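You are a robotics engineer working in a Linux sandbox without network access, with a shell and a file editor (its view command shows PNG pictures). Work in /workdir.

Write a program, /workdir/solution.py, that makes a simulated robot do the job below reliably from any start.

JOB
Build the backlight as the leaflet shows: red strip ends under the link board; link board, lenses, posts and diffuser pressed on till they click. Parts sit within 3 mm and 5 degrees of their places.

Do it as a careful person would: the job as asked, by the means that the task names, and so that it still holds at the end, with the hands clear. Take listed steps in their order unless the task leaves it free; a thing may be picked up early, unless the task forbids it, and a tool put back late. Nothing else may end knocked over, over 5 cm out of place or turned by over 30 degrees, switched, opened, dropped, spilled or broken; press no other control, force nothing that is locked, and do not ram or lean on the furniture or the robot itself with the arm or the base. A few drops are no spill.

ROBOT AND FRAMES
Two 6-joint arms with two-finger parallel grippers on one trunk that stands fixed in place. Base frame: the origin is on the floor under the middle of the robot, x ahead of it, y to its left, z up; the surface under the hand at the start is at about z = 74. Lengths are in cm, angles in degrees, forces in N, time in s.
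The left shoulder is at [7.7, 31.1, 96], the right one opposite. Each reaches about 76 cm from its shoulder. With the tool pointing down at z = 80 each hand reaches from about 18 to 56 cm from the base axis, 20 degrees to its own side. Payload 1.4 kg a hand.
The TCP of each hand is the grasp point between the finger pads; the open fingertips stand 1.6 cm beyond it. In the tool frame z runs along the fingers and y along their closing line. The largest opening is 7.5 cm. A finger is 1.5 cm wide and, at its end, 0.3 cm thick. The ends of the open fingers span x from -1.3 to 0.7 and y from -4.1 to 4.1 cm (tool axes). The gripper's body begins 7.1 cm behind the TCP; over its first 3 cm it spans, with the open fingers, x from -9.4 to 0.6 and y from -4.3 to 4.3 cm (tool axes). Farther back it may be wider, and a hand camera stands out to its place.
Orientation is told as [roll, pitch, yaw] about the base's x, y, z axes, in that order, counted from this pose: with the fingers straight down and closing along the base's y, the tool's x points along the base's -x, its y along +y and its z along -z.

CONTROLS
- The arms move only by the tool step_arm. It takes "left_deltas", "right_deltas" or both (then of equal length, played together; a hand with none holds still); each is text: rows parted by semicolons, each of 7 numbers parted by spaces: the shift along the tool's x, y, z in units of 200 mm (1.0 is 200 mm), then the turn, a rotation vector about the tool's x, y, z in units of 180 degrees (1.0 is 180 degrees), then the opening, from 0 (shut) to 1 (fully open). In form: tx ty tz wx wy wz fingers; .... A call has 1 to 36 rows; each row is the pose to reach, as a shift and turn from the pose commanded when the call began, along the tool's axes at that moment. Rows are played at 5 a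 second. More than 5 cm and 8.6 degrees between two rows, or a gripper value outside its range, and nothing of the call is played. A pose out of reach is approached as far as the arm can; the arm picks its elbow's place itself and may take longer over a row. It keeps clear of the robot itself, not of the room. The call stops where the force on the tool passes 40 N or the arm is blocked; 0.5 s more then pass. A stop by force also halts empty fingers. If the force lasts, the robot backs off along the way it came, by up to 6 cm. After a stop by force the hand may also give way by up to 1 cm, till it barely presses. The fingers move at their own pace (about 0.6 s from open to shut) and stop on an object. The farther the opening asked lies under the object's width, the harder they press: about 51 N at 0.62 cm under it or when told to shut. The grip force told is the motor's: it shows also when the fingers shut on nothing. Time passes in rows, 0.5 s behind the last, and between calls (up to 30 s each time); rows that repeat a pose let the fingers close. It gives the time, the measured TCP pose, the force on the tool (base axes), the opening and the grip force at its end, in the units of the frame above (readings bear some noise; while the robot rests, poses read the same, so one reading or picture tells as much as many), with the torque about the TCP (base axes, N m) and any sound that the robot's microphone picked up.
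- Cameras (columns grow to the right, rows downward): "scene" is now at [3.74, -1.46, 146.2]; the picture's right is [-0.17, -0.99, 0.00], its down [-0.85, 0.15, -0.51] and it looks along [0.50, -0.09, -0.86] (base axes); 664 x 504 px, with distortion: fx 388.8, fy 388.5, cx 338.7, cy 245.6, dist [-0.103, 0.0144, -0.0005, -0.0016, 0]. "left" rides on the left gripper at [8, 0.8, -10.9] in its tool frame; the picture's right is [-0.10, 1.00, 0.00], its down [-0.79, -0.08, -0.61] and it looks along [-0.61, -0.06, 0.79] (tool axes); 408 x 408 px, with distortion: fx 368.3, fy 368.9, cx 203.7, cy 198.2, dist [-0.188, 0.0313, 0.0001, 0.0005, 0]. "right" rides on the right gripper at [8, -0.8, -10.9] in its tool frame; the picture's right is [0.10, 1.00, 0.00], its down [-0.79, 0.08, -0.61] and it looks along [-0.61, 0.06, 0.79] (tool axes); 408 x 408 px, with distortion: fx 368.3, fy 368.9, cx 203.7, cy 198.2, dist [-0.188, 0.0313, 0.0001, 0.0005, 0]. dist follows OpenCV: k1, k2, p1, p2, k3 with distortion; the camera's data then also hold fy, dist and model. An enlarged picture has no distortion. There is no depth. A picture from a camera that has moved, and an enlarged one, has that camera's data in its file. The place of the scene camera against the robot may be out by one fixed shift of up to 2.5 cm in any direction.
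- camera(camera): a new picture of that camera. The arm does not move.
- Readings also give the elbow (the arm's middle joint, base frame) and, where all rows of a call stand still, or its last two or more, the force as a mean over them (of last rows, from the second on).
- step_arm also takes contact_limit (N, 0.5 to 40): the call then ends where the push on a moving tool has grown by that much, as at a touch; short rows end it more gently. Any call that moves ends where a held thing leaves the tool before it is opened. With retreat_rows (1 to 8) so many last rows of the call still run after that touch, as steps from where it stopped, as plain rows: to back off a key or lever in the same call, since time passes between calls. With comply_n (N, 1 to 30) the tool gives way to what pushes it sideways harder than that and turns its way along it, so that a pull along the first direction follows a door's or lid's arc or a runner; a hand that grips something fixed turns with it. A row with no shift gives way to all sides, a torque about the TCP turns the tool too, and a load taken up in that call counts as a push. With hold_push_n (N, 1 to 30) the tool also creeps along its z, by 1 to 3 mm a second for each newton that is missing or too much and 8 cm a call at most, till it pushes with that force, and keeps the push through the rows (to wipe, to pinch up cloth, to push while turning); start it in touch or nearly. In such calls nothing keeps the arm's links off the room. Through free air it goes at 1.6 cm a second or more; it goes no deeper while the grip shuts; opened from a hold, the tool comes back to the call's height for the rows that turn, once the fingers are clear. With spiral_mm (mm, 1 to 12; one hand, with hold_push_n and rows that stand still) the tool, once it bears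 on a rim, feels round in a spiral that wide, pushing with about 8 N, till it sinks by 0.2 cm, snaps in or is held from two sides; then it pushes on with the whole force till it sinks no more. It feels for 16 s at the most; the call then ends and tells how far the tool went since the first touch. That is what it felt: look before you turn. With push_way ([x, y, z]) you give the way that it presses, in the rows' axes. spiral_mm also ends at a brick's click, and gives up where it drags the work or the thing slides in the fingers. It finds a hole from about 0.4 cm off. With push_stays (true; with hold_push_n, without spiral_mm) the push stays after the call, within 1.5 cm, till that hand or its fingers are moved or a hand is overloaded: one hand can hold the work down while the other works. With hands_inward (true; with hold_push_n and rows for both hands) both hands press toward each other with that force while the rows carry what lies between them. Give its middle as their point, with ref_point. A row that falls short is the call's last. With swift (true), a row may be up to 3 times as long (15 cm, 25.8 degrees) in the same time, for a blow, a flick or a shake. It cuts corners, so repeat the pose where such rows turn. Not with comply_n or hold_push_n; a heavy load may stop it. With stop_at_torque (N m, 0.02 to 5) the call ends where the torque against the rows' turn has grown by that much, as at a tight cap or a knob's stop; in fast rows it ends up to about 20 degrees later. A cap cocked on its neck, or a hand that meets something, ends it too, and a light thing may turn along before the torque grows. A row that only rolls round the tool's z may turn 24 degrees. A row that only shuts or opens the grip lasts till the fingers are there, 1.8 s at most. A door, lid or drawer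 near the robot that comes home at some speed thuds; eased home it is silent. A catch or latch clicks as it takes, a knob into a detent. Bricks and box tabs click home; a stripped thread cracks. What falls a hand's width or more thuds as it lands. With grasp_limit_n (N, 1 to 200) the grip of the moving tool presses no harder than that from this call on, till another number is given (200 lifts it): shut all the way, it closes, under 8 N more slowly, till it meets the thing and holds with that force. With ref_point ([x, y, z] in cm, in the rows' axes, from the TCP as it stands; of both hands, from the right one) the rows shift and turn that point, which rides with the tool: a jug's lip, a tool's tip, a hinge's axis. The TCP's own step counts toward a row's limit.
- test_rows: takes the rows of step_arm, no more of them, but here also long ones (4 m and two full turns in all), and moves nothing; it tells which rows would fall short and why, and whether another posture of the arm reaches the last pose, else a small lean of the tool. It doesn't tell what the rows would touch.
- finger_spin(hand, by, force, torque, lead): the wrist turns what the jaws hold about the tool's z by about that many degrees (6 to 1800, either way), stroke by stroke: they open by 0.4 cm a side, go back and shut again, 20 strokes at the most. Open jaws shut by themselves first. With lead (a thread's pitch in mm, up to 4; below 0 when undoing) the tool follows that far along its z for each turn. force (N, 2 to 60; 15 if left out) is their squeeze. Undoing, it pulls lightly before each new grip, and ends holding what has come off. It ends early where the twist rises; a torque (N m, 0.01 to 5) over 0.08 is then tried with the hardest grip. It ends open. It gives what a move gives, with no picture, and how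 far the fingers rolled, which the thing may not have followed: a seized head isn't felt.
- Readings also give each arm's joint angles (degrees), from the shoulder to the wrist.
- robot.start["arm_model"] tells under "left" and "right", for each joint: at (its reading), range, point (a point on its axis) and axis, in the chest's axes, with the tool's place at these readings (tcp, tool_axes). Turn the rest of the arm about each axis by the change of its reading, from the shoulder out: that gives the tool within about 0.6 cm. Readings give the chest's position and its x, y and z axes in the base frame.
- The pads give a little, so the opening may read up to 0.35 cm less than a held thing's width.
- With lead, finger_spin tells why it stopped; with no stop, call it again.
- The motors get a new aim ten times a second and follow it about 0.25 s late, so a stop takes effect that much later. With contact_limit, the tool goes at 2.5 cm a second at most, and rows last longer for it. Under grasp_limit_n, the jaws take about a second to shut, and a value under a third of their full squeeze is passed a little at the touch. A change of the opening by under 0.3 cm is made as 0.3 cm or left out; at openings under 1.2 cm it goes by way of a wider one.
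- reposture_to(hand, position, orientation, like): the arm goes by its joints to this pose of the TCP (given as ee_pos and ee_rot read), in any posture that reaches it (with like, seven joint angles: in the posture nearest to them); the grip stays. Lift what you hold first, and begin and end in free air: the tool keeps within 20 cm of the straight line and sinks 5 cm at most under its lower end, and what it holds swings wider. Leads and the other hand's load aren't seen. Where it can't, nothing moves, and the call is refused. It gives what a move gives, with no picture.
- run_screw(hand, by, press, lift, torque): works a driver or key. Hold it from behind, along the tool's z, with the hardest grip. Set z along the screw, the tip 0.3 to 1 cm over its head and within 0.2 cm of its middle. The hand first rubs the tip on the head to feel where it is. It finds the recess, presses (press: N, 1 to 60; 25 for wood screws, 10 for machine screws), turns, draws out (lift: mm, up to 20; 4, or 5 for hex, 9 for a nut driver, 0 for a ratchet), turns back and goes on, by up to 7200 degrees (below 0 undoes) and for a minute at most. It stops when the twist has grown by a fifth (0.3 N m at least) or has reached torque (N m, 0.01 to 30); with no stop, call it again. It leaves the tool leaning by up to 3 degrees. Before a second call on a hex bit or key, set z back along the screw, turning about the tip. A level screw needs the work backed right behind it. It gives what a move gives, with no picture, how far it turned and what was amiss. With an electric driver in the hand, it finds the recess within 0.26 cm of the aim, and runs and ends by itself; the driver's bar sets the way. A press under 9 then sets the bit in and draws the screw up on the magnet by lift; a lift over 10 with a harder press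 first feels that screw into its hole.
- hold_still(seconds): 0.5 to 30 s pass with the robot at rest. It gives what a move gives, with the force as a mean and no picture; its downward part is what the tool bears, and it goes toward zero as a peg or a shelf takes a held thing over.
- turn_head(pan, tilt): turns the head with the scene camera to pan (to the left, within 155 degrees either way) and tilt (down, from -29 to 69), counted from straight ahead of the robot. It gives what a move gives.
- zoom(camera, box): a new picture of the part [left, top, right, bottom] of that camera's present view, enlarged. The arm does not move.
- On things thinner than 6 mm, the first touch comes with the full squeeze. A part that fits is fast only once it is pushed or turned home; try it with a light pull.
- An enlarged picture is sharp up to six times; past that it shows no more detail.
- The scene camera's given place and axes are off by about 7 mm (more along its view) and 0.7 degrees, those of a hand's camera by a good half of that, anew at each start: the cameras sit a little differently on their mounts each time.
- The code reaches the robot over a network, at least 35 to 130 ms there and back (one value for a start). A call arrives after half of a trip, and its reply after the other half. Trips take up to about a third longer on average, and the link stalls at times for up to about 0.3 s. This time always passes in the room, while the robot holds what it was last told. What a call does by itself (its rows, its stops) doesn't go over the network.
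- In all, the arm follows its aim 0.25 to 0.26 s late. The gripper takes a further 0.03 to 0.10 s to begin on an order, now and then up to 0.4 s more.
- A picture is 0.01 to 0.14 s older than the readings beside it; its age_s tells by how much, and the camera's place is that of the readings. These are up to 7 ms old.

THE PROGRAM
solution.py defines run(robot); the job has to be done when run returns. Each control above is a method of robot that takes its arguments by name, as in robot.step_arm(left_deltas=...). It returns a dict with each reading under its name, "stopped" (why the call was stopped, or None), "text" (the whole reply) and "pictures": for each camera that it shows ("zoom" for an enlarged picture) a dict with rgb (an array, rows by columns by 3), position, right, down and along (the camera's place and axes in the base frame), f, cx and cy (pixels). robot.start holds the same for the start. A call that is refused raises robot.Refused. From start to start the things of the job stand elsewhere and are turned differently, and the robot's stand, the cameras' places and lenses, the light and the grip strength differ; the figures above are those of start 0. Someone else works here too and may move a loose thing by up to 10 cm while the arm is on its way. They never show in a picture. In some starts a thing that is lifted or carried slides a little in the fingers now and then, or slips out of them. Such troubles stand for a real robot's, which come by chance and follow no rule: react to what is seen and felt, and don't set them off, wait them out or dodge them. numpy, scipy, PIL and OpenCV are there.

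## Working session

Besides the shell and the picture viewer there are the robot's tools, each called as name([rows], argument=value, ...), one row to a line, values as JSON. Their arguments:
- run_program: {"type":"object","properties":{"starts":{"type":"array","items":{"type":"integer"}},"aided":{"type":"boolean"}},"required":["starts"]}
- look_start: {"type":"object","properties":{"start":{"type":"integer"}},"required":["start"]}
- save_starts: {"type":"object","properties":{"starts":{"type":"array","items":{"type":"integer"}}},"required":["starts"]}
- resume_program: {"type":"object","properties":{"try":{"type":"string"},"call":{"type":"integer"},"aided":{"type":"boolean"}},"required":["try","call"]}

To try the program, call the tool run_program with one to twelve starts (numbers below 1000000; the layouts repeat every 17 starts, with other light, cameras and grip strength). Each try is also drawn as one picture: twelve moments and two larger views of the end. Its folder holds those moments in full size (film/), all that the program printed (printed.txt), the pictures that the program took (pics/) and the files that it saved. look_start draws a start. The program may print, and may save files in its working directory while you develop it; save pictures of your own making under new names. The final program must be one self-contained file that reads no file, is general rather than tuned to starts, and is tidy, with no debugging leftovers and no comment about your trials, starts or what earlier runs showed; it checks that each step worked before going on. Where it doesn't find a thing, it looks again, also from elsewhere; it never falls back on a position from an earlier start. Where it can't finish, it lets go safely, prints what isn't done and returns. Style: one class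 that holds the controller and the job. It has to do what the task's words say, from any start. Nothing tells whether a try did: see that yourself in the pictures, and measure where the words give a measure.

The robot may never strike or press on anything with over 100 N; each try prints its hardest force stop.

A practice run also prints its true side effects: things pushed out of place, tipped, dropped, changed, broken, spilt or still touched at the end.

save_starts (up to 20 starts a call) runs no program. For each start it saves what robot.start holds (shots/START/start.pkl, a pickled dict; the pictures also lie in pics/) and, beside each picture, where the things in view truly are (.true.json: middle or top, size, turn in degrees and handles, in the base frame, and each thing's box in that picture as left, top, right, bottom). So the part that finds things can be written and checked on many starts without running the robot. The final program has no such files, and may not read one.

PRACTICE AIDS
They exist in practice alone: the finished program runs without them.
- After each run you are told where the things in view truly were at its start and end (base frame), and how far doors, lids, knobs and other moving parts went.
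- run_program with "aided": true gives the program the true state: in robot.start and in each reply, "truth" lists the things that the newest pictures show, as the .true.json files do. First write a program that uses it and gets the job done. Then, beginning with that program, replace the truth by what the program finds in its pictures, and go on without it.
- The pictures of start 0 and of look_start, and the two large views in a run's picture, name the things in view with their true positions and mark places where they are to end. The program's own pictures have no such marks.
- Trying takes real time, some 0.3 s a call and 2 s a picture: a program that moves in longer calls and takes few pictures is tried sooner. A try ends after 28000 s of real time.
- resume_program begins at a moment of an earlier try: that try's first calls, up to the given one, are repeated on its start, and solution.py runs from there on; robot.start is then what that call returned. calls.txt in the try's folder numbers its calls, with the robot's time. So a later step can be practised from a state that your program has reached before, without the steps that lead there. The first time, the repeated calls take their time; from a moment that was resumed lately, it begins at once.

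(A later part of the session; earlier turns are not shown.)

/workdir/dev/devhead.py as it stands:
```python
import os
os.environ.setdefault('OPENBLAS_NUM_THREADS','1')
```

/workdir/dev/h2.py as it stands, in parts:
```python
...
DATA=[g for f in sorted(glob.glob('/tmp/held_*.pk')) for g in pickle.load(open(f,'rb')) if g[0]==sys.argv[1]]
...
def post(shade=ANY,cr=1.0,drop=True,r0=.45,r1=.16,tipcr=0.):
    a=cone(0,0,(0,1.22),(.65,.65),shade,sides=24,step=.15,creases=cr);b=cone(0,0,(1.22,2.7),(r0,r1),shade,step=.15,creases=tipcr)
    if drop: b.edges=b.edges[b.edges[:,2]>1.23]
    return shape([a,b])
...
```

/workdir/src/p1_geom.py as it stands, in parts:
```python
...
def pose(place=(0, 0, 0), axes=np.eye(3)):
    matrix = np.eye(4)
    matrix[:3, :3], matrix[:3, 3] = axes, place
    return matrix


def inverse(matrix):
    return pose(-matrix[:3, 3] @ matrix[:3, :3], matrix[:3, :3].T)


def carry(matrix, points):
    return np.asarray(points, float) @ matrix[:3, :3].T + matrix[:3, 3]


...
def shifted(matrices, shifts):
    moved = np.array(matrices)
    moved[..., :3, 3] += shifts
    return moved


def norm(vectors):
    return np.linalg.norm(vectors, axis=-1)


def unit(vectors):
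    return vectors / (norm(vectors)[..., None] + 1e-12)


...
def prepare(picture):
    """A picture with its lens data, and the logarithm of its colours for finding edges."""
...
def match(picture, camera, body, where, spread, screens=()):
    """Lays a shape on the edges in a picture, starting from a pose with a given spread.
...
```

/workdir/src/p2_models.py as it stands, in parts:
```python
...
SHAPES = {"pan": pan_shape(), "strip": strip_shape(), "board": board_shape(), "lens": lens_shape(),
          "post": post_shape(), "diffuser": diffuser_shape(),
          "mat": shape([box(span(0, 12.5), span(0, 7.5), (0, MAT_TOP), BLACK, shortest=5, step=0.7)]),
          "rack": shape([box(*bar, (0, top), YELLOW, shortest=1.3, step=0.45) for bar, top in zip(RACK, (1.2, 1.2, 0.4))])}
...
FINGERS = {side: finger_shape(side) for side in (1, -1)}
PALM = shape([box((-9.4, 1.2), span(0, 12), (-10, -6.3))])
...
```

View /tmp/a.png

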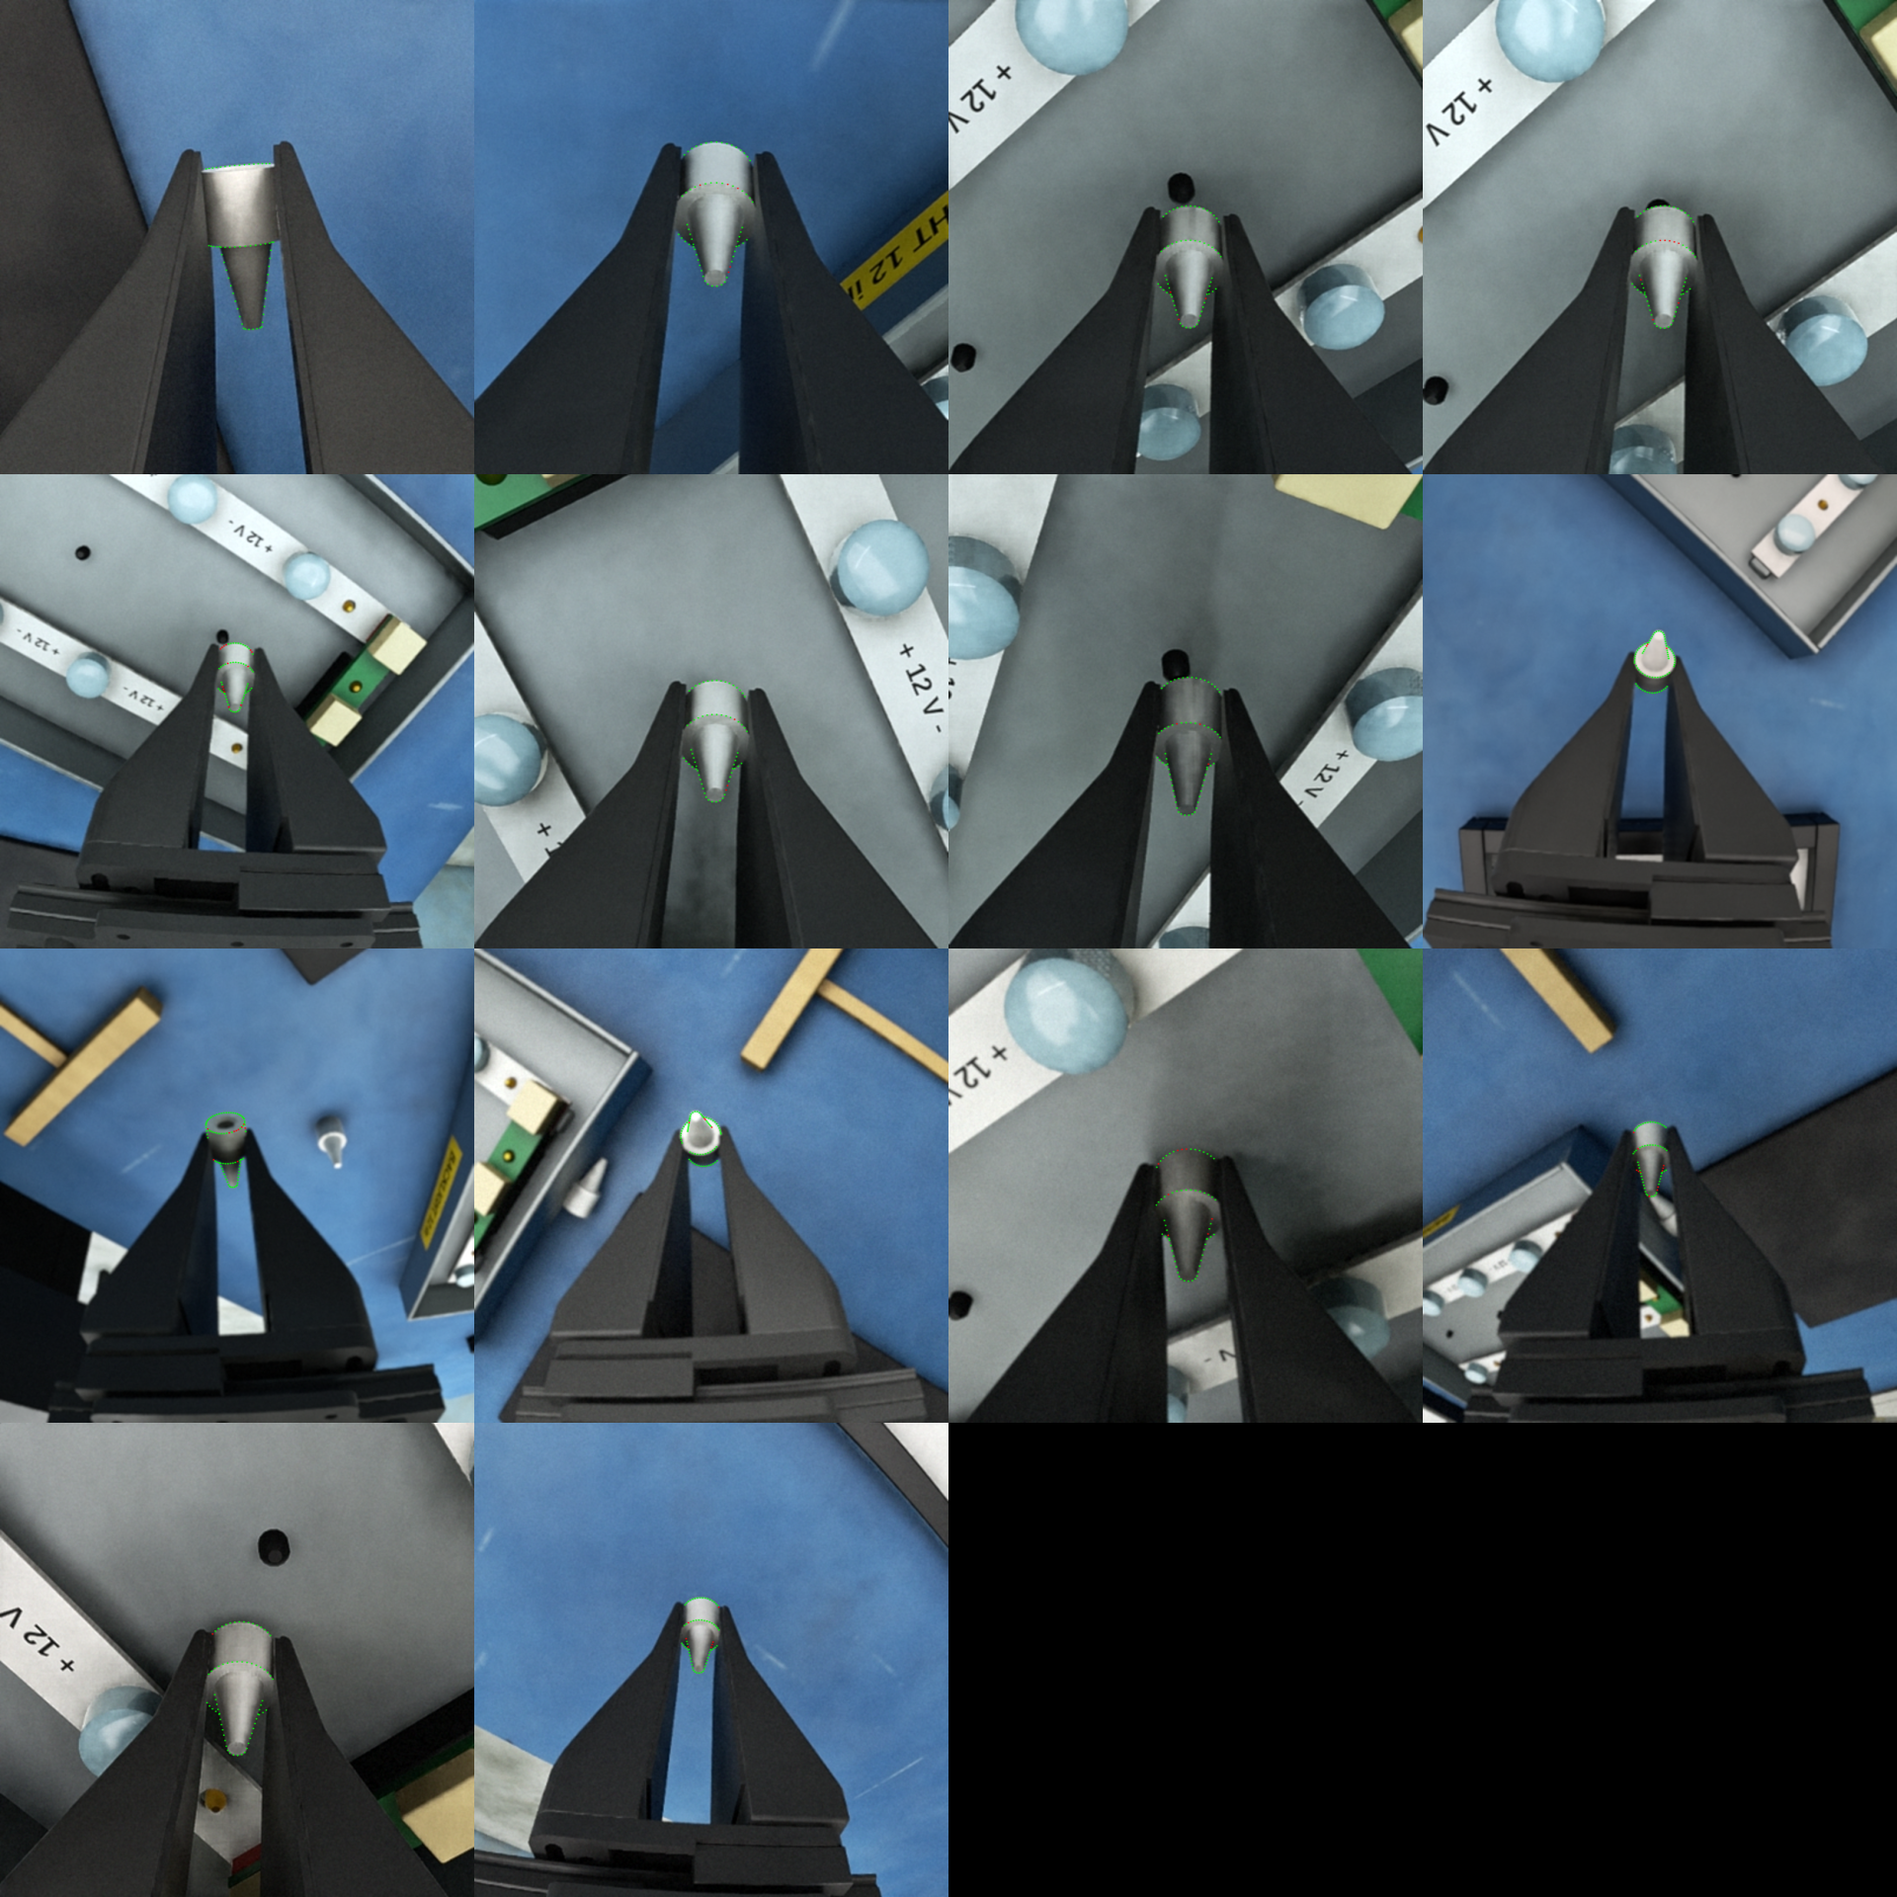

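```bash
cd /workdir/dev; cat > h3.py <<'EOF'
from h2 import *
kind=sys.argv[1];body=post() if kind=='post' else SHAPES[kind];c=body.corners;mid=(c.min(0)+c.max(0))/2
R=collections=__import__('collections').defaultdict(list)
for k,st,hand,L,seq in DATA:
    for e in seq[:12]:
        if not e['true'] or not e['near']: continue
        pic=prepare({**e['pic'],'rgb':cv2.imdecode(e['pic']['rgb'],1)});half=e['width']/2-.04
        scr=[(FINGERS[k],pose(k*half*Y)) for k in(1,-1)]+[(PALM,np.eye(4))]
        L=e['old'];L=shifted(L,inverse(e['W'])[:3,:3]@(e['true']['centre']-carry(e['W']@L,mid)))
        f=match(pic,e['cam'],body,L,np.diag([.3]*3+[1.5]*3)**2,scr)
        if f and f.share>.8:
            los=unit(carry(L,mid)-e['cam'][:3,3]);S=np.linalg.inv(f.information+np.diag(1/np.array([.3]*3+[1.5]*3)**2))
            R[st,hand].append((f.twist[:3]@los,np.sqrt(los@S[:3,:3]@los),pic.focal[0],norm(carry(L,mid)-e['cam'][:3,3])))
for k,v in R.items(): print(kind,k,len(v),np.median(v,0),'%.2f'%np.std(v,0)[0])
EOF
for k in strip board lens; do timeout 180 python3 h3.py $k; done; grep -h -E "pushed|check" ../runs/015_*/dev.txt | cut -c1-90 | awk '$3=="check" || $6+0<0.3' | head -24
```

```text
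strip ('17', 'left') 7 [ -0.15   0.04 368.3   17.49] 0.04
strip ('17', 'right') 11 [ -0.1    0.04 368.3   16.01] 0.03
strip ('18', 'left') 11 [  0.01   0.09 368.3   19.39] 0.10
strip ('20', 'right') 7 [ -0.09   0.05 368.3   15.37] 0.03
strip ('20', 'left') 8 [ -0.23   0.09 368.3   14.46] 0.07
strip ('22', 'left') 11 [ -0.16   0.05 368.3   15.28] 0.05
strip ('22', 'right') 5 [ -0.02   0.1  368.3   11.91] 0.03
strip ('26', 'right') 13 [ -0.15   0.05 368.3   14.38] 0.07
strip ('30', 'right') 21 [ -0.09   0.07 368.3   14.21] 0.06
strip ('33', 'right') 17 [ -0.07   0.09 368.3   13.31] 0.13
board ('17', 'right') 4 [ -0.15   0.05 654.6   14.41] 0.04
board ('18', 'left') 3 [ -0.04   0.02 654.2   15.15] 0.01
board ('20', 'right') 9 [  0.     0.02 651.5   14.73] 0.04
board ('22', 'left') 4 [ -0.11   0.06 651.5   14.58] 0.10
board ('26', 'right') 6 [ -0.07   0.05 652.3   14.53] 0.08
lens ('18', 'left') 33 [ -0.03   0.13 654.2   14.74] 0.07
lens ('18', 'right') 12 [ -0.09   0.12 649.9   14.55] 0.07
lens ('20', 'right') 14 [ -0.04   0.13 651.5   14.56] 0.12
lens ('20', 'left') 32 [  0.01   0.13 652.1   14.78] 0.08
lens ('22', 'right') 29 [ -0.05   0.11 651.8   14.17] 0.05
lens ('22', 'left') 20 [  0.07   0.12 651.5   14.38] 0.04
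lens ('26', 'right') 32 [ -0.1    0.12 652.3   14.74] 0.07
55 85 pushed [-0.15 0.14 -0.01 0.44 0.25 -0.09]
59 90 check True 0.20 [-0.16 0.00 0.10 -0.35 0.09 -0.08]
145 196 pushed [-0.11 -0.05 0.02 0.64 0.09 0.06]
149 202 check True 0.18 [-0.11 -0.06 0.11 0.38 -0.05 0.00]
50 80 pushed [-0.23 0.09 0.07 0.17 0.10 -0.03]
54 85 check True 0.20 [-0.15 0.05 0.10 0.41 -0.04 0.04]
85 117 pushed [-0.05 0.18 -0.12 0.88 -0.56 0.09]
89 122 check True 0.10 [-0.08 0.05 -0.01 -0.36 -0.05 0.06]
56 88 pushed [-0.11 -0.05 0.10 -0.11 0.27 0.06]
60 93 check True 0.21 [0.09 0.01 0.15 -0.29 -0.18 0.07]
111 153 pushed [0.01 0.07 -0.04 -0.34 -0.59 -0.03]
115 159 check True 0.16 [-0.01 -0.05 0.13 0.47 0.07 -0.02]
87 132 pushed [-0.10 -0.11 -0.02 0.13 0.27 -0.06]
91 137 check True 0.06 [0.01 0.01 0.05 -0.12 -0.06 -0.02]
148 198 pushed [-0.08 0.15 0.03 0.34 0.07 0.05]
152 203 check True 0.21 [-0.12 0.03 0.14 0.47 0.13 0.01]
54 89 pushed [-0.15 -0.02 -0.03 -0.20 0.61 0.02]
58 94 check True 0.09 [-0.02 0.01 0.04 -0.03 -0.22 0.00]
138 205 pushed [-0.01 0.08 -0.03 0.26 -0.11 0.24]
142 210 check True 0.07 [-0.04 -0.01 0.04 -0.52 0.04 -0.01]
60 89 pushed [-0.18 0.04 -0.02 0.11 0.25 -0.16]
64 94 check True 0.19 [-0.11 0.02 0.12 0.42 0.07 -0.06]
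124 173 pushed [-0.07 -0.02 0.04 -0.38 -0.18 -0.19]
128 178 check True 0.31 [-0.18 -0.02 0.21 0.12 0.17 -0.27]
```

```bash
cd /workdir; ls; wc -l src/*; cat dev/mk.sh; cat src/p1_geom.py
```

```text
__pycache__
dev
pics
runs
shots
solution.py
src
start0
   476 src/p1_geom.py
   323 src/p2_models.py
   418 src/p3_base.py
   260 src/p4_find.py
   127 src/p5_plan.py
   257 src/p6_handle.py
   128 src/p7_job.py
  1989 total
#!/bin/bash
cd /workdir; cat dev/devhead.py src/p[0-9]*.py dev/devlib.py "${@/#/dev/}" > solution.py; python3 -m py_compile solution.py
"""Builds the backlight of the leaflet with two soft arms and three cameras.

Lengths are in cm, angles in degrees, forces in N; a pose is a 4 x 4 matrix.
"""
import functools
import itertools
from types import SimpleNamespace as Record

import cv2
import numpy as np
from scipy.optimize import linprog
from scipy.spatial.transform import Rotation

cv2.setNumThreads(1)

# ---------------------------------------------------------------- geometry

X, Y, Z = np.eye(3)
DOWN = np.diag([-1.0, 1.0, -1.0])


def spin(vector):
    """Rotation matrix of a rotation vector in degrees."""
    return cv2.Rodrigues(np.radians(np.asarray(vector, float)))[0]


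def spin_of(matrix):
    return Rotation.from_matrix(matrix[:3, :3]).as_rotvec(degrees=True)


def pose(place=(0, 0, 0), axes=np.eye(3)):
    matrix = np.eye(4)
    matrix[:3, :3], matrix[:3, 3] = axes, place
    return matrix


def inverse(matrix):
    return pose(-matrix[:3, 3] @ matrix[:3, :3], matrix[:3, :3].T)


def carry(matrix, points):
    return np.asarray(points, float) @ matrix[:3, :3].T + matrix[:3, 3]


def carry_each(matrices, points):
    return points @ np.swapaxes(matrices[..., :3, :3], -1, -2) + matrices[..., None, :3, 3]


def nudged(matrix, twist):
    """The pose shifted, and turned about its own origin, along its parent's axes."""
    return pose(matrix[:3, 3] + twist[:3], spin(twist[3:]) @ matrix[:3, :3])


def twist_to(goal, start):
    return np.r_[goal[:3, 3] - start[:3, 3], spin_of(goal @ inverse(start))]


def shifted(matrices, shifts):
    moved = np.array(matrices)
    moved[..., :3, 3] += shifts
    return moved


def norm(vectors):
    return np.linalg.norm(vectors, axis=-1)


def unit(vectors):
    return vectors / (norm(vectors)[..., None] + 1e-12)


def angle(a, b):
    return np.degrees(np.arccos(np.clip(unit(a) @ unit(b), -1, 1)))


def heading(vector):
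    return np.degrees(np.arctan2(vector[1], vector[0]))


def swing(a, b):
    """The smallest rotation that takes direction a to direction b."""
    return spin(unit(np.cross(a, b) + 1e-9 * X) * angle(a, b))


def twist_columns(axes, origin, point):
    """Shift of a point and turn, for one degree about each of the axes (rows)."""
    return np.hstack([np.radians(np.cross(axes, point - origin)), axes]).T


# ---------------------------------------------------------------- the arms

SIDE = {"left": -1, "right": 1}
JOINT_LOW = np.array([-148, -88, 17, -88, 2, -118.0])
JOINT_HIGH = np.array([173, 118, 175, 88, 178, 118.0])
UPPER_ARM, FOREARM, WRIST, HAND = 26.4, np.array([24.5, 0, 6]), 7.4, np.array([-4.4, 0, -16.63])


def shoulder(hand):
    return np.array([6.0, -30.0 * SIDE[hand], 96.0])


def linkage(hand, joints):
    """A point on each joint's axis, the axes, and the tool's pose."""
    side = SIDE[hand]
    base = spin(side * joints[0] * Z)
    upper = base @ spin(joints[1] * Y)
    fore = upper @ spin((joints[2] - 90) * Y)
    wrist = fore @ spin((joints[3] - 90) * Y)
    tool = wrist @ spin(side * (90 - joints[4]) * X) @ spin(-side * joints[5] * Z)
    points = np.cumsum([shoulder(hand), 2 * base[:, 0], UPPER_ARM * upper[:, 2], fore @ FOREARM,
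                        -WRIST * wrist[:, 2], np.zeros(3)], axis=0)
    axes = np.array([side * Z, base[:, 1], base[:, 1], base[:, 1], -side * wrist[:, 0], -side * tool[:, 2]])
    return points, axes, pose(points[-1] + tool @ HAND, tool @ DOWN)


def forward(hand, joints):
    return linkage(hand, joints)[2]


def solve_joints(hand, tools):
    """Joint angles for one tool pose or many; out of reach the elbow comes out under its limit."""
    side = SIDE[hand]
    axes = tools[..., :3, :3] @ DOWN
    x, y, z = np.moveaxis(tools[..., :3, 3] - axes @ HAND - shoulder(hand), -1, 0)
    azimuth = np.arctan2(y, x)
    cos, sin = np.cos(azimuth)[..., None], np.sin(azimuth)[..., None]
    ahead = cos * axes[..., 0, :] + sin * axes[..., 1, :]
    across = cos * axes[..., 1, :] - sin * axes[..., 0, :]
    pitch = np.arctan2(ahead[..., 2], axes[..., 2, 2])
    lean = -np.arcsin(np.clip(across[..., 2], -1, 1))
    roll = np.arctan2(across[..., 0], across[..., 1])
    out, up = np.hypot(x, y) - 2 + WRIST * np.sin(pitch), z + WRIST * np.cos(pitch)
    fore = norm(FOREARM)
    bend = np.arccos(np.clip((out ** 2 + up ** 2 - UPPER_ARM ** 2 - fore ** 2) / (2 * UPPER_ARM * fore), -1, 1))
    second = np.arctan2(out, up) - np.arctan2(fore * np.sin(bend), UPPER_ARM + fore * np.cos(bend))
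    third = bend + np.arctan2(FOREARM[2], FOREARM[0])
    return np.degrees(np.stack([side * azimuth, second, third, pitch + np.pi - second - third,
                                np.pi / 2 - side * lean, -side * roll], axis=-1))


def joint_margin(joints):
    return np.minimum(joints - JOINT_LOW, JOINT_HIGH - joints).min(axis=-1)


def weight_torques(hand, joints):
    """Rough torque of the arm's own weight about each joint, in N m."""
    points, axes, tool = linkage(hand, joints)
    middles = [*(points[1:4] + points[2:5]) / 2, tool[:3, 3] - 11 * tool[:3, 2]]
    torques = np.zeros(6)
    for middle, mass, joints_above in zip(middles, (1.5, 1.0, 0.4, 0.8), (2, 3, 4, 6)):
        arms = np.cross(middle - points[:joints_above], -Z)
        torques[:joints_above] += 0.0981 * mass * (arms * axes[:joints_above]).sum(axis=1)
    return torques


# ---------------------------------------------------------------- shapes

# How the logarithm of red, green and blue grows outward across a solid's outline.
ANY, DARK, BLACK, LIGHT = (0, 0, 0), (0.58, 0.58, 0.58), (-0.1, 0.4, 0.9), (-0.9, -0.4, 0)
YELLOW, RED, GREEN = (-0.5, -0.3, 0.8), (-0.8, 0.5, 0.3), (0.6, -1.0, 0.35)


def solid(lower, upper, shade=None, creases=0.0, shortest=0.0, step=0.3):
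    """A convex body between two rings of corners, with sample points on its edges.

    Without a shade it only hides what lies behind it. Creases is how much its inner edges count.
    """
    lower, upper = np.array(lower, float), np.array(upper, float)
    count = len(lower)
    middle = (lower.mean(axis=0) + upper.mean(axis=0)) / 2
    next_lower, next_upper = np.roll(lower, -1, axis=0), np.roll(upper, -1, axis=0)
    normals = unit(np.vstack([np.cross(next_upper - lower, upper - next_lower)]
                             + [np.cross(ring[1] - ring[0], ring[2] - ring[1]) for ring in (lower, upper)]))
    anchors = np.vstack([lower, lower[0], upper[0]])
    normals *= np.sign(((anchors - middle) * normals).sum(axis=1))[:, None]
    rows = []
    for i in range(count if shade else 0):
        for a, b, face, sharp in ((lower[i], next_lower[i], count, creases),
                                  (upper[i], next_upper[i], count + 1, creases),
                                  (lower[i], upper[i], (i - 1) % count, creases * (count == 4))):
            length = norm(b - a)
            pieces = int(length / step + 0.987) if length > shortest else 0
            for k in range(pieces):
                rows.append([*(a + (b - a) * (k + 0.5) / pieces), *((b - a) / length),
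                             *normals[i], *normals[face], *shade, sharp])
    corners = np.vstack([lower, upper])
    return Record(edges=np.array(rows).reshape(-1, 16), normals=normals, offsets=(corners @ normals.T).max(axis=0),
                  corners=corners, middle=middle, radius=norm(corners - middle).max())


def box(xs, ys, zs, *style, **options):
    rings = [[(xs[i], ys[j], z) for i, j in ((0, 0), (1, 0), (1, 1), (0, 1))] for z in zs]
    return solid(*rings, *style, **options)


def cone(x, y, zs, radii, *style, sides=14, **options):
    turns = np.arange(sides) * 2 * np.pi / sides
    rings = [np.c_[x + r * np.cos(turns), y + r * np.sin(turns), np.full(sides, z)] for z, r in zip(zs, radii)]
    return solid(*rings, *style, **options)


def span(middle, half):
    return middle - half, middle + half


def shape(solids):
    """Solids taken together: their edges and corners, points all over them, their middle and their reach."""
    edges, corners = np.vstack([s.edges for s in solids]), np.vstack([s.corners for s in solids])
    points = np.vstack([corners, edges[:, :3], edges[::3, :3] * (0.5, 0.5, 1)])
    return Record(solids=solids, edges=edges, corners=corners, points=points, middle=corners.mean(axis=0),
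                  radius=norm(corners).max())


def hidden_by(body, eye, points):
    """Which points the solids of a shape hide from the eye (all in the shape's frame)."""
    sights = eye - points
    lengths = norm(sights)
    sights = sights / lengths[:, None]
    hidden = np.zeros(len(points), bool)
    for piece in body.solids:
        near = np.flatnonzero(norm(np.cross(piece.middle - points, sights)) < piece.radius)
        if not len(near):
            continue
        room = piece.offsets - 0.012 - points[near] @ piece.normals.T
        rate = sights[near] @ piece.normals.T
        rate[abs(rate) < 1e-9] = 1e-9
        enter = np.where(rate < 0, room / rate, 0).max(axis=1)
        leave = np.where(rate > 0, room / rate, lengths[near, None]).min(axis=1)
        hidden[near] |= leave > np.maximum(enter, 0)
    return hidden


# ---------------------------------------------------------------- pictures

def prepare(picture):
    """A picture with its lens data, and the logarithm of its colours for finding edges."""
    axes = np.array([picture["right"], picture["down"], picture["along"]], float).T
    u, _, v = np.linalg.svd(axes)
    rgb = np.asarray(picture["rgb"], np.float32)
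    smooth = cv2.GaussianBlur(rgb, (0, 0), 0.6) + 40
    seen = np.pad(np.ones(np.array(rgb.shape[:2]) - 8, bool), 4)
    return Record(rgb=rgb, smooth=smooth, tone=np.log(smooth), seen=seen, told=pose(picture["position"], u @ v),
                  focal=np.array([picture["f"], picture.get("fy", picture["f"])]),
                  centre=np.array([picture["cx"], picture["cy"]]), size=np.array(rgb.shape[1::-1]),
                  dist=np.array(picture.get("dist", np.zeros(5)), float))


def project(picture, points):
    """Pixels of points given in the camera's frame."""
    limit = 1.2 if picture.dist.any() else 8
    flat = np.clip(points[..., :2] / np.maximum(points[..., 2:], 0.1), -limit, limit)
    x, y = flat[..., 0], flat[..., 1]
    k1, k2, p1, p2, _ = picture.dist
    r2 = x * x + y * y
    gain = 1 + k1 * r2 + k2 * r2 * r2
    bent = np.stack([x * gain + 2 * p1 * x * y + p2 * (r2 + 2 * x * x),
                     y * gain + p1 * (r2 + 2 * y * y) + 2 * p2 * x * y], axis=-1)
    return bent * picture.focal + picture.centre


def inside(picture, pixels):
    columns, rows = np.moveaxis(np.clip(pixels, 0, picture.size - 1).astype(int), -1, 0)
    return picture.seen[rows, columns]


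def paint(mask, picture, body, where, swell=0):
    """Marks the pixels that a shape covers; where is its pose in the camera's frame."""
    for piece in body.solids:
        corners = carry(where, piece.corners)
        hull = cv2.convexHull(np.rint(project(picture, corners)).astype(np.int32))
        if corners[:, 2].max() > 0:
            cv2.fillConvexPoly(mask, hull, 1)
            cv2.polylines(mask, [hull], True, 1, 2 * int(swell) + 1)
    return mask


def disc(diameter):
    return cv2.getStructuringElement(cv2.MORPH_ELLIPSE, (int(diameter) | 1,) * 2)


def sample(image, pixels):
    return cv2.remap(image, pixels.astype(np.float32), None, cv2.INTER_LINEAR, borderMode=cv2.BORDER_REPLICATE)


def outline(picture, camera, body, where, screens):
    """The visible edge points of a shape: pixels, outward normals, shades, and their motion per twist."""
    eye = carry(inverse(where), camera[:3, 3])
    edges = body.edges
    sight = unit(eye - edges[:, :3])
    first, second = (sight * edges[:, 6:9]).sum(axis=1), (sight * edges[:, 9:12]).sum(axis=1)
    rim = (first > 0) != (second > 0)
    index = np.flatnonzero(rim | ((np.minimum(first, second) > 0.2) & (edges[:, 15] > 0)))
    view = inverse(camera)
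    index = index[inside(picture, project(picture, carry(view @ where, edges[index, :3])))]
    for screen, place in [(body, where), *screens]:
        back = inverse(place)
        index = index[~hidden_by(screen, carry(back, camera[:3, 3]), carry(back @ where, edges[index, :3]))]
    edges, rim = edges[index], rim[index]
    points = carry(where, edges[:, :3])
    pixels = project(picture, carry(view, points))
    slope = np.stack([project(picture, carry(view, points + 0.01 * axis)) - pixels for axis in (X, Y, Z)], -1) * 100
    tangent = unit(np.einsum("nij,nj->ni", slope, edges[:, 3:6] @ where[:3, :3].T))
    normal = tangent[:, ::-1] * (1, -1)
    outward = np.einsum("nij,nj->ni", slope, (edges[:, 6:9] + edges[:, 9:12]) @ where[:3, :3].T)
    normal *= np.where((normal * outward).sum(axis=1) < 0, -1, 1)[:, None]
    turning = np.radians(np.cross((points - where[:3, 3])[:, None], slope))
    return Record(index=index, pixels=pixels, normal=normal, rim=rim, shade=edges[:, 12:15] * rim[:, None],
                  weight=np.maximum(rim, edges[:, 15]), motion=np.concatenate([slope, turning], axis=2))


def rough_match(picture, line, spread):
    """Best twist on a lattice over the likely ones, and the spread that the lattice leaves."""
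    pick = np.unique(np.linspace(0, len(line.pixels) - 1, 140).astype(int))
    pixels, normal, shade, motion = line.pixels[pick], line.normal[pick], line.shade[pick], line.motion[pick]
    root = np.linalg.cholesky(spread + 1e-10 * np.eye(6))
    power, ways = np.linalg.eigh(root.T @ np.einsum("nij,nik->jk", motion, motion) @ root / len(pick))
    reach, ways = np.sqrt(np.maximum(power, 1e-9)), root @ ways
    step = 1.5
    while np.prod(2 * (3 * reach / step + 0.3).astype(int) + 1.0) > 14000:
        step *= 1.15
    counts = (3 * reach / step + 0.3).astype(int)
    lattice = np.stack(np.meshgrid(*[np.arange(-n, n + 1) * step / r for n, r in zip(counts, reach)]), -1).reshape(-1, 6)
    lattice = lattice[norm(lattice) < 3.3]
    twists = lattice @ ways.T
    spots = pixels.astype(np.float32) + (twists @ motion.reshape(-1, 6).T).astype(np.float32).reshape(len(twists), -1, 2)
    cell = max(1.0, 0.6 * step)
    low = np.clip(spots.min(axis=(0, 1)), 0, picture.size - 2) - cell
    cells = ((np.clip(spots.max(axis=(0, 1)), 1, picture.size) - low) / cell).astype(int) + 3
    cell, cells = (cell, cells) if cells.prod() < 20000 else (2 * cell, cells // 2 + 2)
    grid = low + cell * np.stack(np.meshgrid(np.arange(cells[0]), np.arange(cells[1])), -1)
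    (left, top), (right, bottom) = np.maximum(low - 2 * step, 0).astype(int), (grid[-1, -1] + 2 * step).astype(int)
    smooth = sample(cv2.GaussianBlur(picture.tone[top:bottom, left:right], (0, 0), 0.5 * step), grid - (left, top))
    down, right = (g.reshape(-1, 3) * max(step, 2.5) / cell for g in np.gradient(smooth, axis=(0, 1)))
    nx, ny = normal.astype(np.float32).T[:, :, None]
    signed = np.hstack([shade * nx, shade * ny]).astype(np.float32) @ np.hstack([right, down]).T
    tensor = np.stack([right * right, 2 * right * down, down * down]).sum(axis=2)
    response = np.where(shade.any(axis=1)[:, None], signed, np.sqrt(abs(np.hstack([nx * nx, nx * ny, ny * ny]) @ tensor)))
    response = np.clip(response, -0.05, None)
    response /= abs(response) + 0.15
    response[:, ~inside(picture, grid).ravel()] = 0.1
    at = np.clip((spots - low.astype(np.float32)) / cell + 0.5, 0, cells - 1).astype(np.int32)
    score = response[np.arange(len(pick)), at[..., 1] * cells[0] + at[..., 0]].mean(axis=1)
    best = np.argmax(score - 0.004 * (lattice ** 2).sum(axis=1))
    return twists[best], (ways * np.minimum(1, 0.55 * step / reach) ** 2) @ ways.T, step


def edge_offsets(picture, line, width):
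    """How far outward of each outline point its edge lies, and how clear that edge is."""
    steps = np.arange(-5, 5.1, 0.5)
    profile = sample(picture.smooth, line.pixels[:, None] + steps[:, None] * line.normal[:, None])
    profile /= profile.mean(axis=1, keepdims=True)
    change, steps = profile[:, 2:] - profile[:, :-2], steps[1:-1]
    response = np.where(line.shade.any(axis=1)[:, None], (change * line.shade[:, None]).sum(axis=2), norm(change))
    before, middle, after = response[:, :-2], response[:, 1:-1], response[:, 2:]
    merit = np.where((middle >= before) & (middle > after), np.sqrt(np.maximum(middle, 0)), 0)
    merit *= np.exp(-0.5 * (steps[1:-1] / width) ** 2)
    at = np.arange(len(merit)), merit.argmax(axis=1)
    bend = np.minimum(before[at] + after[at] - 2 * middle[at], -1e-6)
    offsets = steps[1:-1][at[1]] + 0.5 * np.clip(0.5 * (before[at] - after[at]) / bend, -0.5, 0.5)
    return offsets, np.clip((middle[at] - 0.012) / 0.04, 0, 1) * (merit[at] > 0)


def match(picture, camera, body, where, spread, screens=()):
    """Lays a shape on the edges in a picture, starting from a pose with a given spread.

    Gives the twist to the best pose, the information that the picture holds
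    about it, and the share of the outline that found an edge.
    """
    twist, left = np.zeros(6), spread
    for _ in range(4):
        line = outline(picture, camera, body, nudged(where, twist), screens)
        if len(line.pixels) < 8:
            return None
        change, left, step = rough_match(picture, line, left)
        twist = twist + change
        if step < 1.6:
            break
    prior = np.linalg.inv(spread + 1e-10 * np.eye(6))
    for width in (2.5, 1.8, 1.3, 1.0):
        line = outline(picture, camera, body, nudged(where, twist), screens)
        if len(line.pixels) < 8:
            return None
        offsets, clear = edge_offsets(picture, line, width)
        # The seventh unknown is how much blur swells the whole outline.
        rows = np.c_[np.einsum("ni,nij->nj", line.normal, line.motion), line.rim]
        misses = offsets
        for _ in range(3):
            weights = clear / (1 + (misses / (0.5 * width)) ** 2) * min(2.0, 200 / len(rows))
            normal_matrix, pull = rows.T @ (rows * weights[:, None]), rows.T @ (weights * offsets)
            normal_matrix[6, 6] += 1 / 0.35 ** 2
            change = np.linalg.solve(normal_matrix + np.pad(prior, (0, 1)), pull - np.r_[prior @ twist, 0])
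            misses = offsets - rows @ change
        twist = twist + change[:6]
    information = normal_matrix[:6, :6] - np.outer(normal_matrix[6, :6], normal_matrix[6, :6]) / normal_matrix[6, 6]
    tolerance = np.clip(0.035 * picture.focal[0] / norm(where[:3, 3] - camera[:3, 3]), 1, 1.8)
    found = clear * (abs(misses) < tolerance) * (abs(offsets) < tolerance + 0.8)
    return Record(twist=twist, information=information, pull=(information + prior) @ twist, count=len(found),
                  share=np.average(found, weights=line.weight), surprise=twist @ prior @ twist, found=found, line=line)


def balanced(picture):
    """A picture's colours, scaled so that the blue table always looks the same."""
    red, green, blue = picture.rgb[::4, ::4].reshape(-1, 3).T
    table = (blue > 1.22 * green) & (green > 1.3 * red) & (blue > 70)
    if table.mean() < 0.04:
        return picture.rgb
    colour = np.median([red[table], green[table], blue[table]], axis=1)
    return picture.rgb * np.float32(110 / colour[1] * ((0.64, 1, 1.39) / (colour / colour[1])) ** 0.6)


def from_above(pictures, camera, low, high, cell):
    """Pictures of one camera, redrawn as if it looked straight down: a plan of the table between two corners."""
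    axes = np.diag([1.0, -1.0, -1.0])
    size = np.ceil((np.array(high) - low) / cell).astype(int)
    spots = np.dstack(np.broadcast_arrays(low[0] + cell * np.arange(size[0]), high[1] - cell * np.arange(size[1])[:, None], TABLE))
    rays = carry(inverse(camera), spots[::4, ::4])
    knots = np.dstack(np.meshgrid(np.arange(size[0]), np.arange(size[1]))) / 4
    rgb, total = np.zeros((*size[::-1], 3), np.float32), np.zeros(size[::-1], np.float32)
    for picture in pictures:
        pixels = sample(project(picture, rays).astype(np.float32), knots)
        weight = np.clip(np.minimum(pixels, picture.size - 1 - pixels).min(axis=-1), 0, 30).astype(np.float32)
        weight[-4:] = weight[:, -4:] = 0
        rgb += sample(balanced(picture), pixels) * weight[..., None]
        total += weight
    x, y, z = camera[:3, 3]
    plan = prepare({"rgb": rgb / np.maximum(total, 1e-6)[..., None], "position": (x, y, z), "right": X, "down": -Y,
                    "along": -Z, "f": (z - TABLE) / cell, "cx": (x - low[0]) / cell, "cy": (high[1] - y) / cell})
    plan.turned, plan.cell = pose(axes=camera[:3, :3].T @ axes), cell
    plan.seen &= total > 5
    return plan


def colours(rgb):
    """Masks of the colours that tell the things apart, in a balanced picture."""
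    red, green, blue = np.moveaxis(cv2.GaussianBlur(rgb, (0, 0), 0.8) + 1, -1, 0)
    warm, cool = red / green, blue / green
    plain = (abs(warm - 0.95) < 0.2) & (abs(cool - 1.04) < 0.13)
    return {"blue": (cool > 1.24) & (warm < 0.8), "plain": plain, "light": (red > 70) & (cool < 1.19),
            "white": plain & (green > 180), "dark": (green > 8) & (green < 90) & (cool < 1.2) & (abs(warm - 1) < 0.25),
            "red": warm > 2, "green": (warm < 0.75) & (cool < 0.9), "wood": (warm > 1.04) & (warm < 1.5) & (cool < 0.8)}


def table_top(plan):
    """The pixels of a plan that show bare table, and those within the table's outline."""
    blue = cv2.morphologyEx(np.uint8(colours(plan.rgb)["blue"] & plan.seen), cv2.MORPH_OPEN, disc(9))
    rims = cv2.findContours(blue, cv2.RETR_EXTERNAL, cv2.CHAIN_APPROX_SIMPLE)[0]
    rims = [rim for rim in rims if cv2.contourArea(rim) * plan.cell ** 2 > 300]
    if not rims:
        raise RuntimeError("the table is not in view")
    return blue > 0, cv2.fillConvexPoly(np.zeros_like(blue), cv2.convexHull(np.vstack(rims)), 1) > 0


def pattern_peaks(masks, cell, pattern, step, count):
    """The best places of a pattern of coloured rectangles in a plan: score, pixel and yaw."""
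    reach = max(np.hypot(max(map(abs, xs)), max(map(abs, ys))) for _, boxes in pattern for xs, ys in boxes) + 1.5
    coarse = max(1, round(reach / 40 / cell))
    half = int(reach / cell / coarse)
    xs, ys = np.meshgrid(*[np.arange(-half, half + 1) * cell * coarse] * 2)
    layers = [cv2.blur(masks[colour].astype(np.float32), (coarse, coarse), anchor=(0, 0))[::coarse, ::coarse]
              for colour, _ in pattern]
    best, yaws = np.full(layers[0].shape, -1, np.float32), np.zeros(layers[0].shape)
    for yaw in np.arange(0, 360 if pattern[-1][0] == "red" else 180, step):
        along, across, _ = np.moveaxis(np.dstack([xs, -ys, 0 * xs]) @ spin(yaw * Z), -1, 0)
        score = 0
        for layer, (_, boxes) in zip(layers, pattern):
            out = np.min([np.maximum(np.maximum(a - along, along - b), np.maximum(c - across, across - d))
                          for (a, b), (c, d) in boxes], axis=0)
            core, ring = np.clip(0.5 - out / cell / coarse, 0, 1), (out > 0.5) & (out < 1.5)
            score = score + cv2.filter2D(layer, -1, np.float32(core / core.sum() - 0.8 * ring / ring.sum()) / len(pattern),
                                         borderType=cv2.BORDER_CONSTANT)
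        yaws[score > best] = yaw
        best = np.maximum(best, score)
    for _ in range(count):
        _, score, _, spot = cv2.minMaxLoc(best)
        yield score, (np.array(spot) + 0.5) * coarse - 0.5, yaws[spot[::-1]]
        cv2.circle(best, spot, int(max(2.5, 0.3 * reach) / cell / coarse), -1, -1)
```

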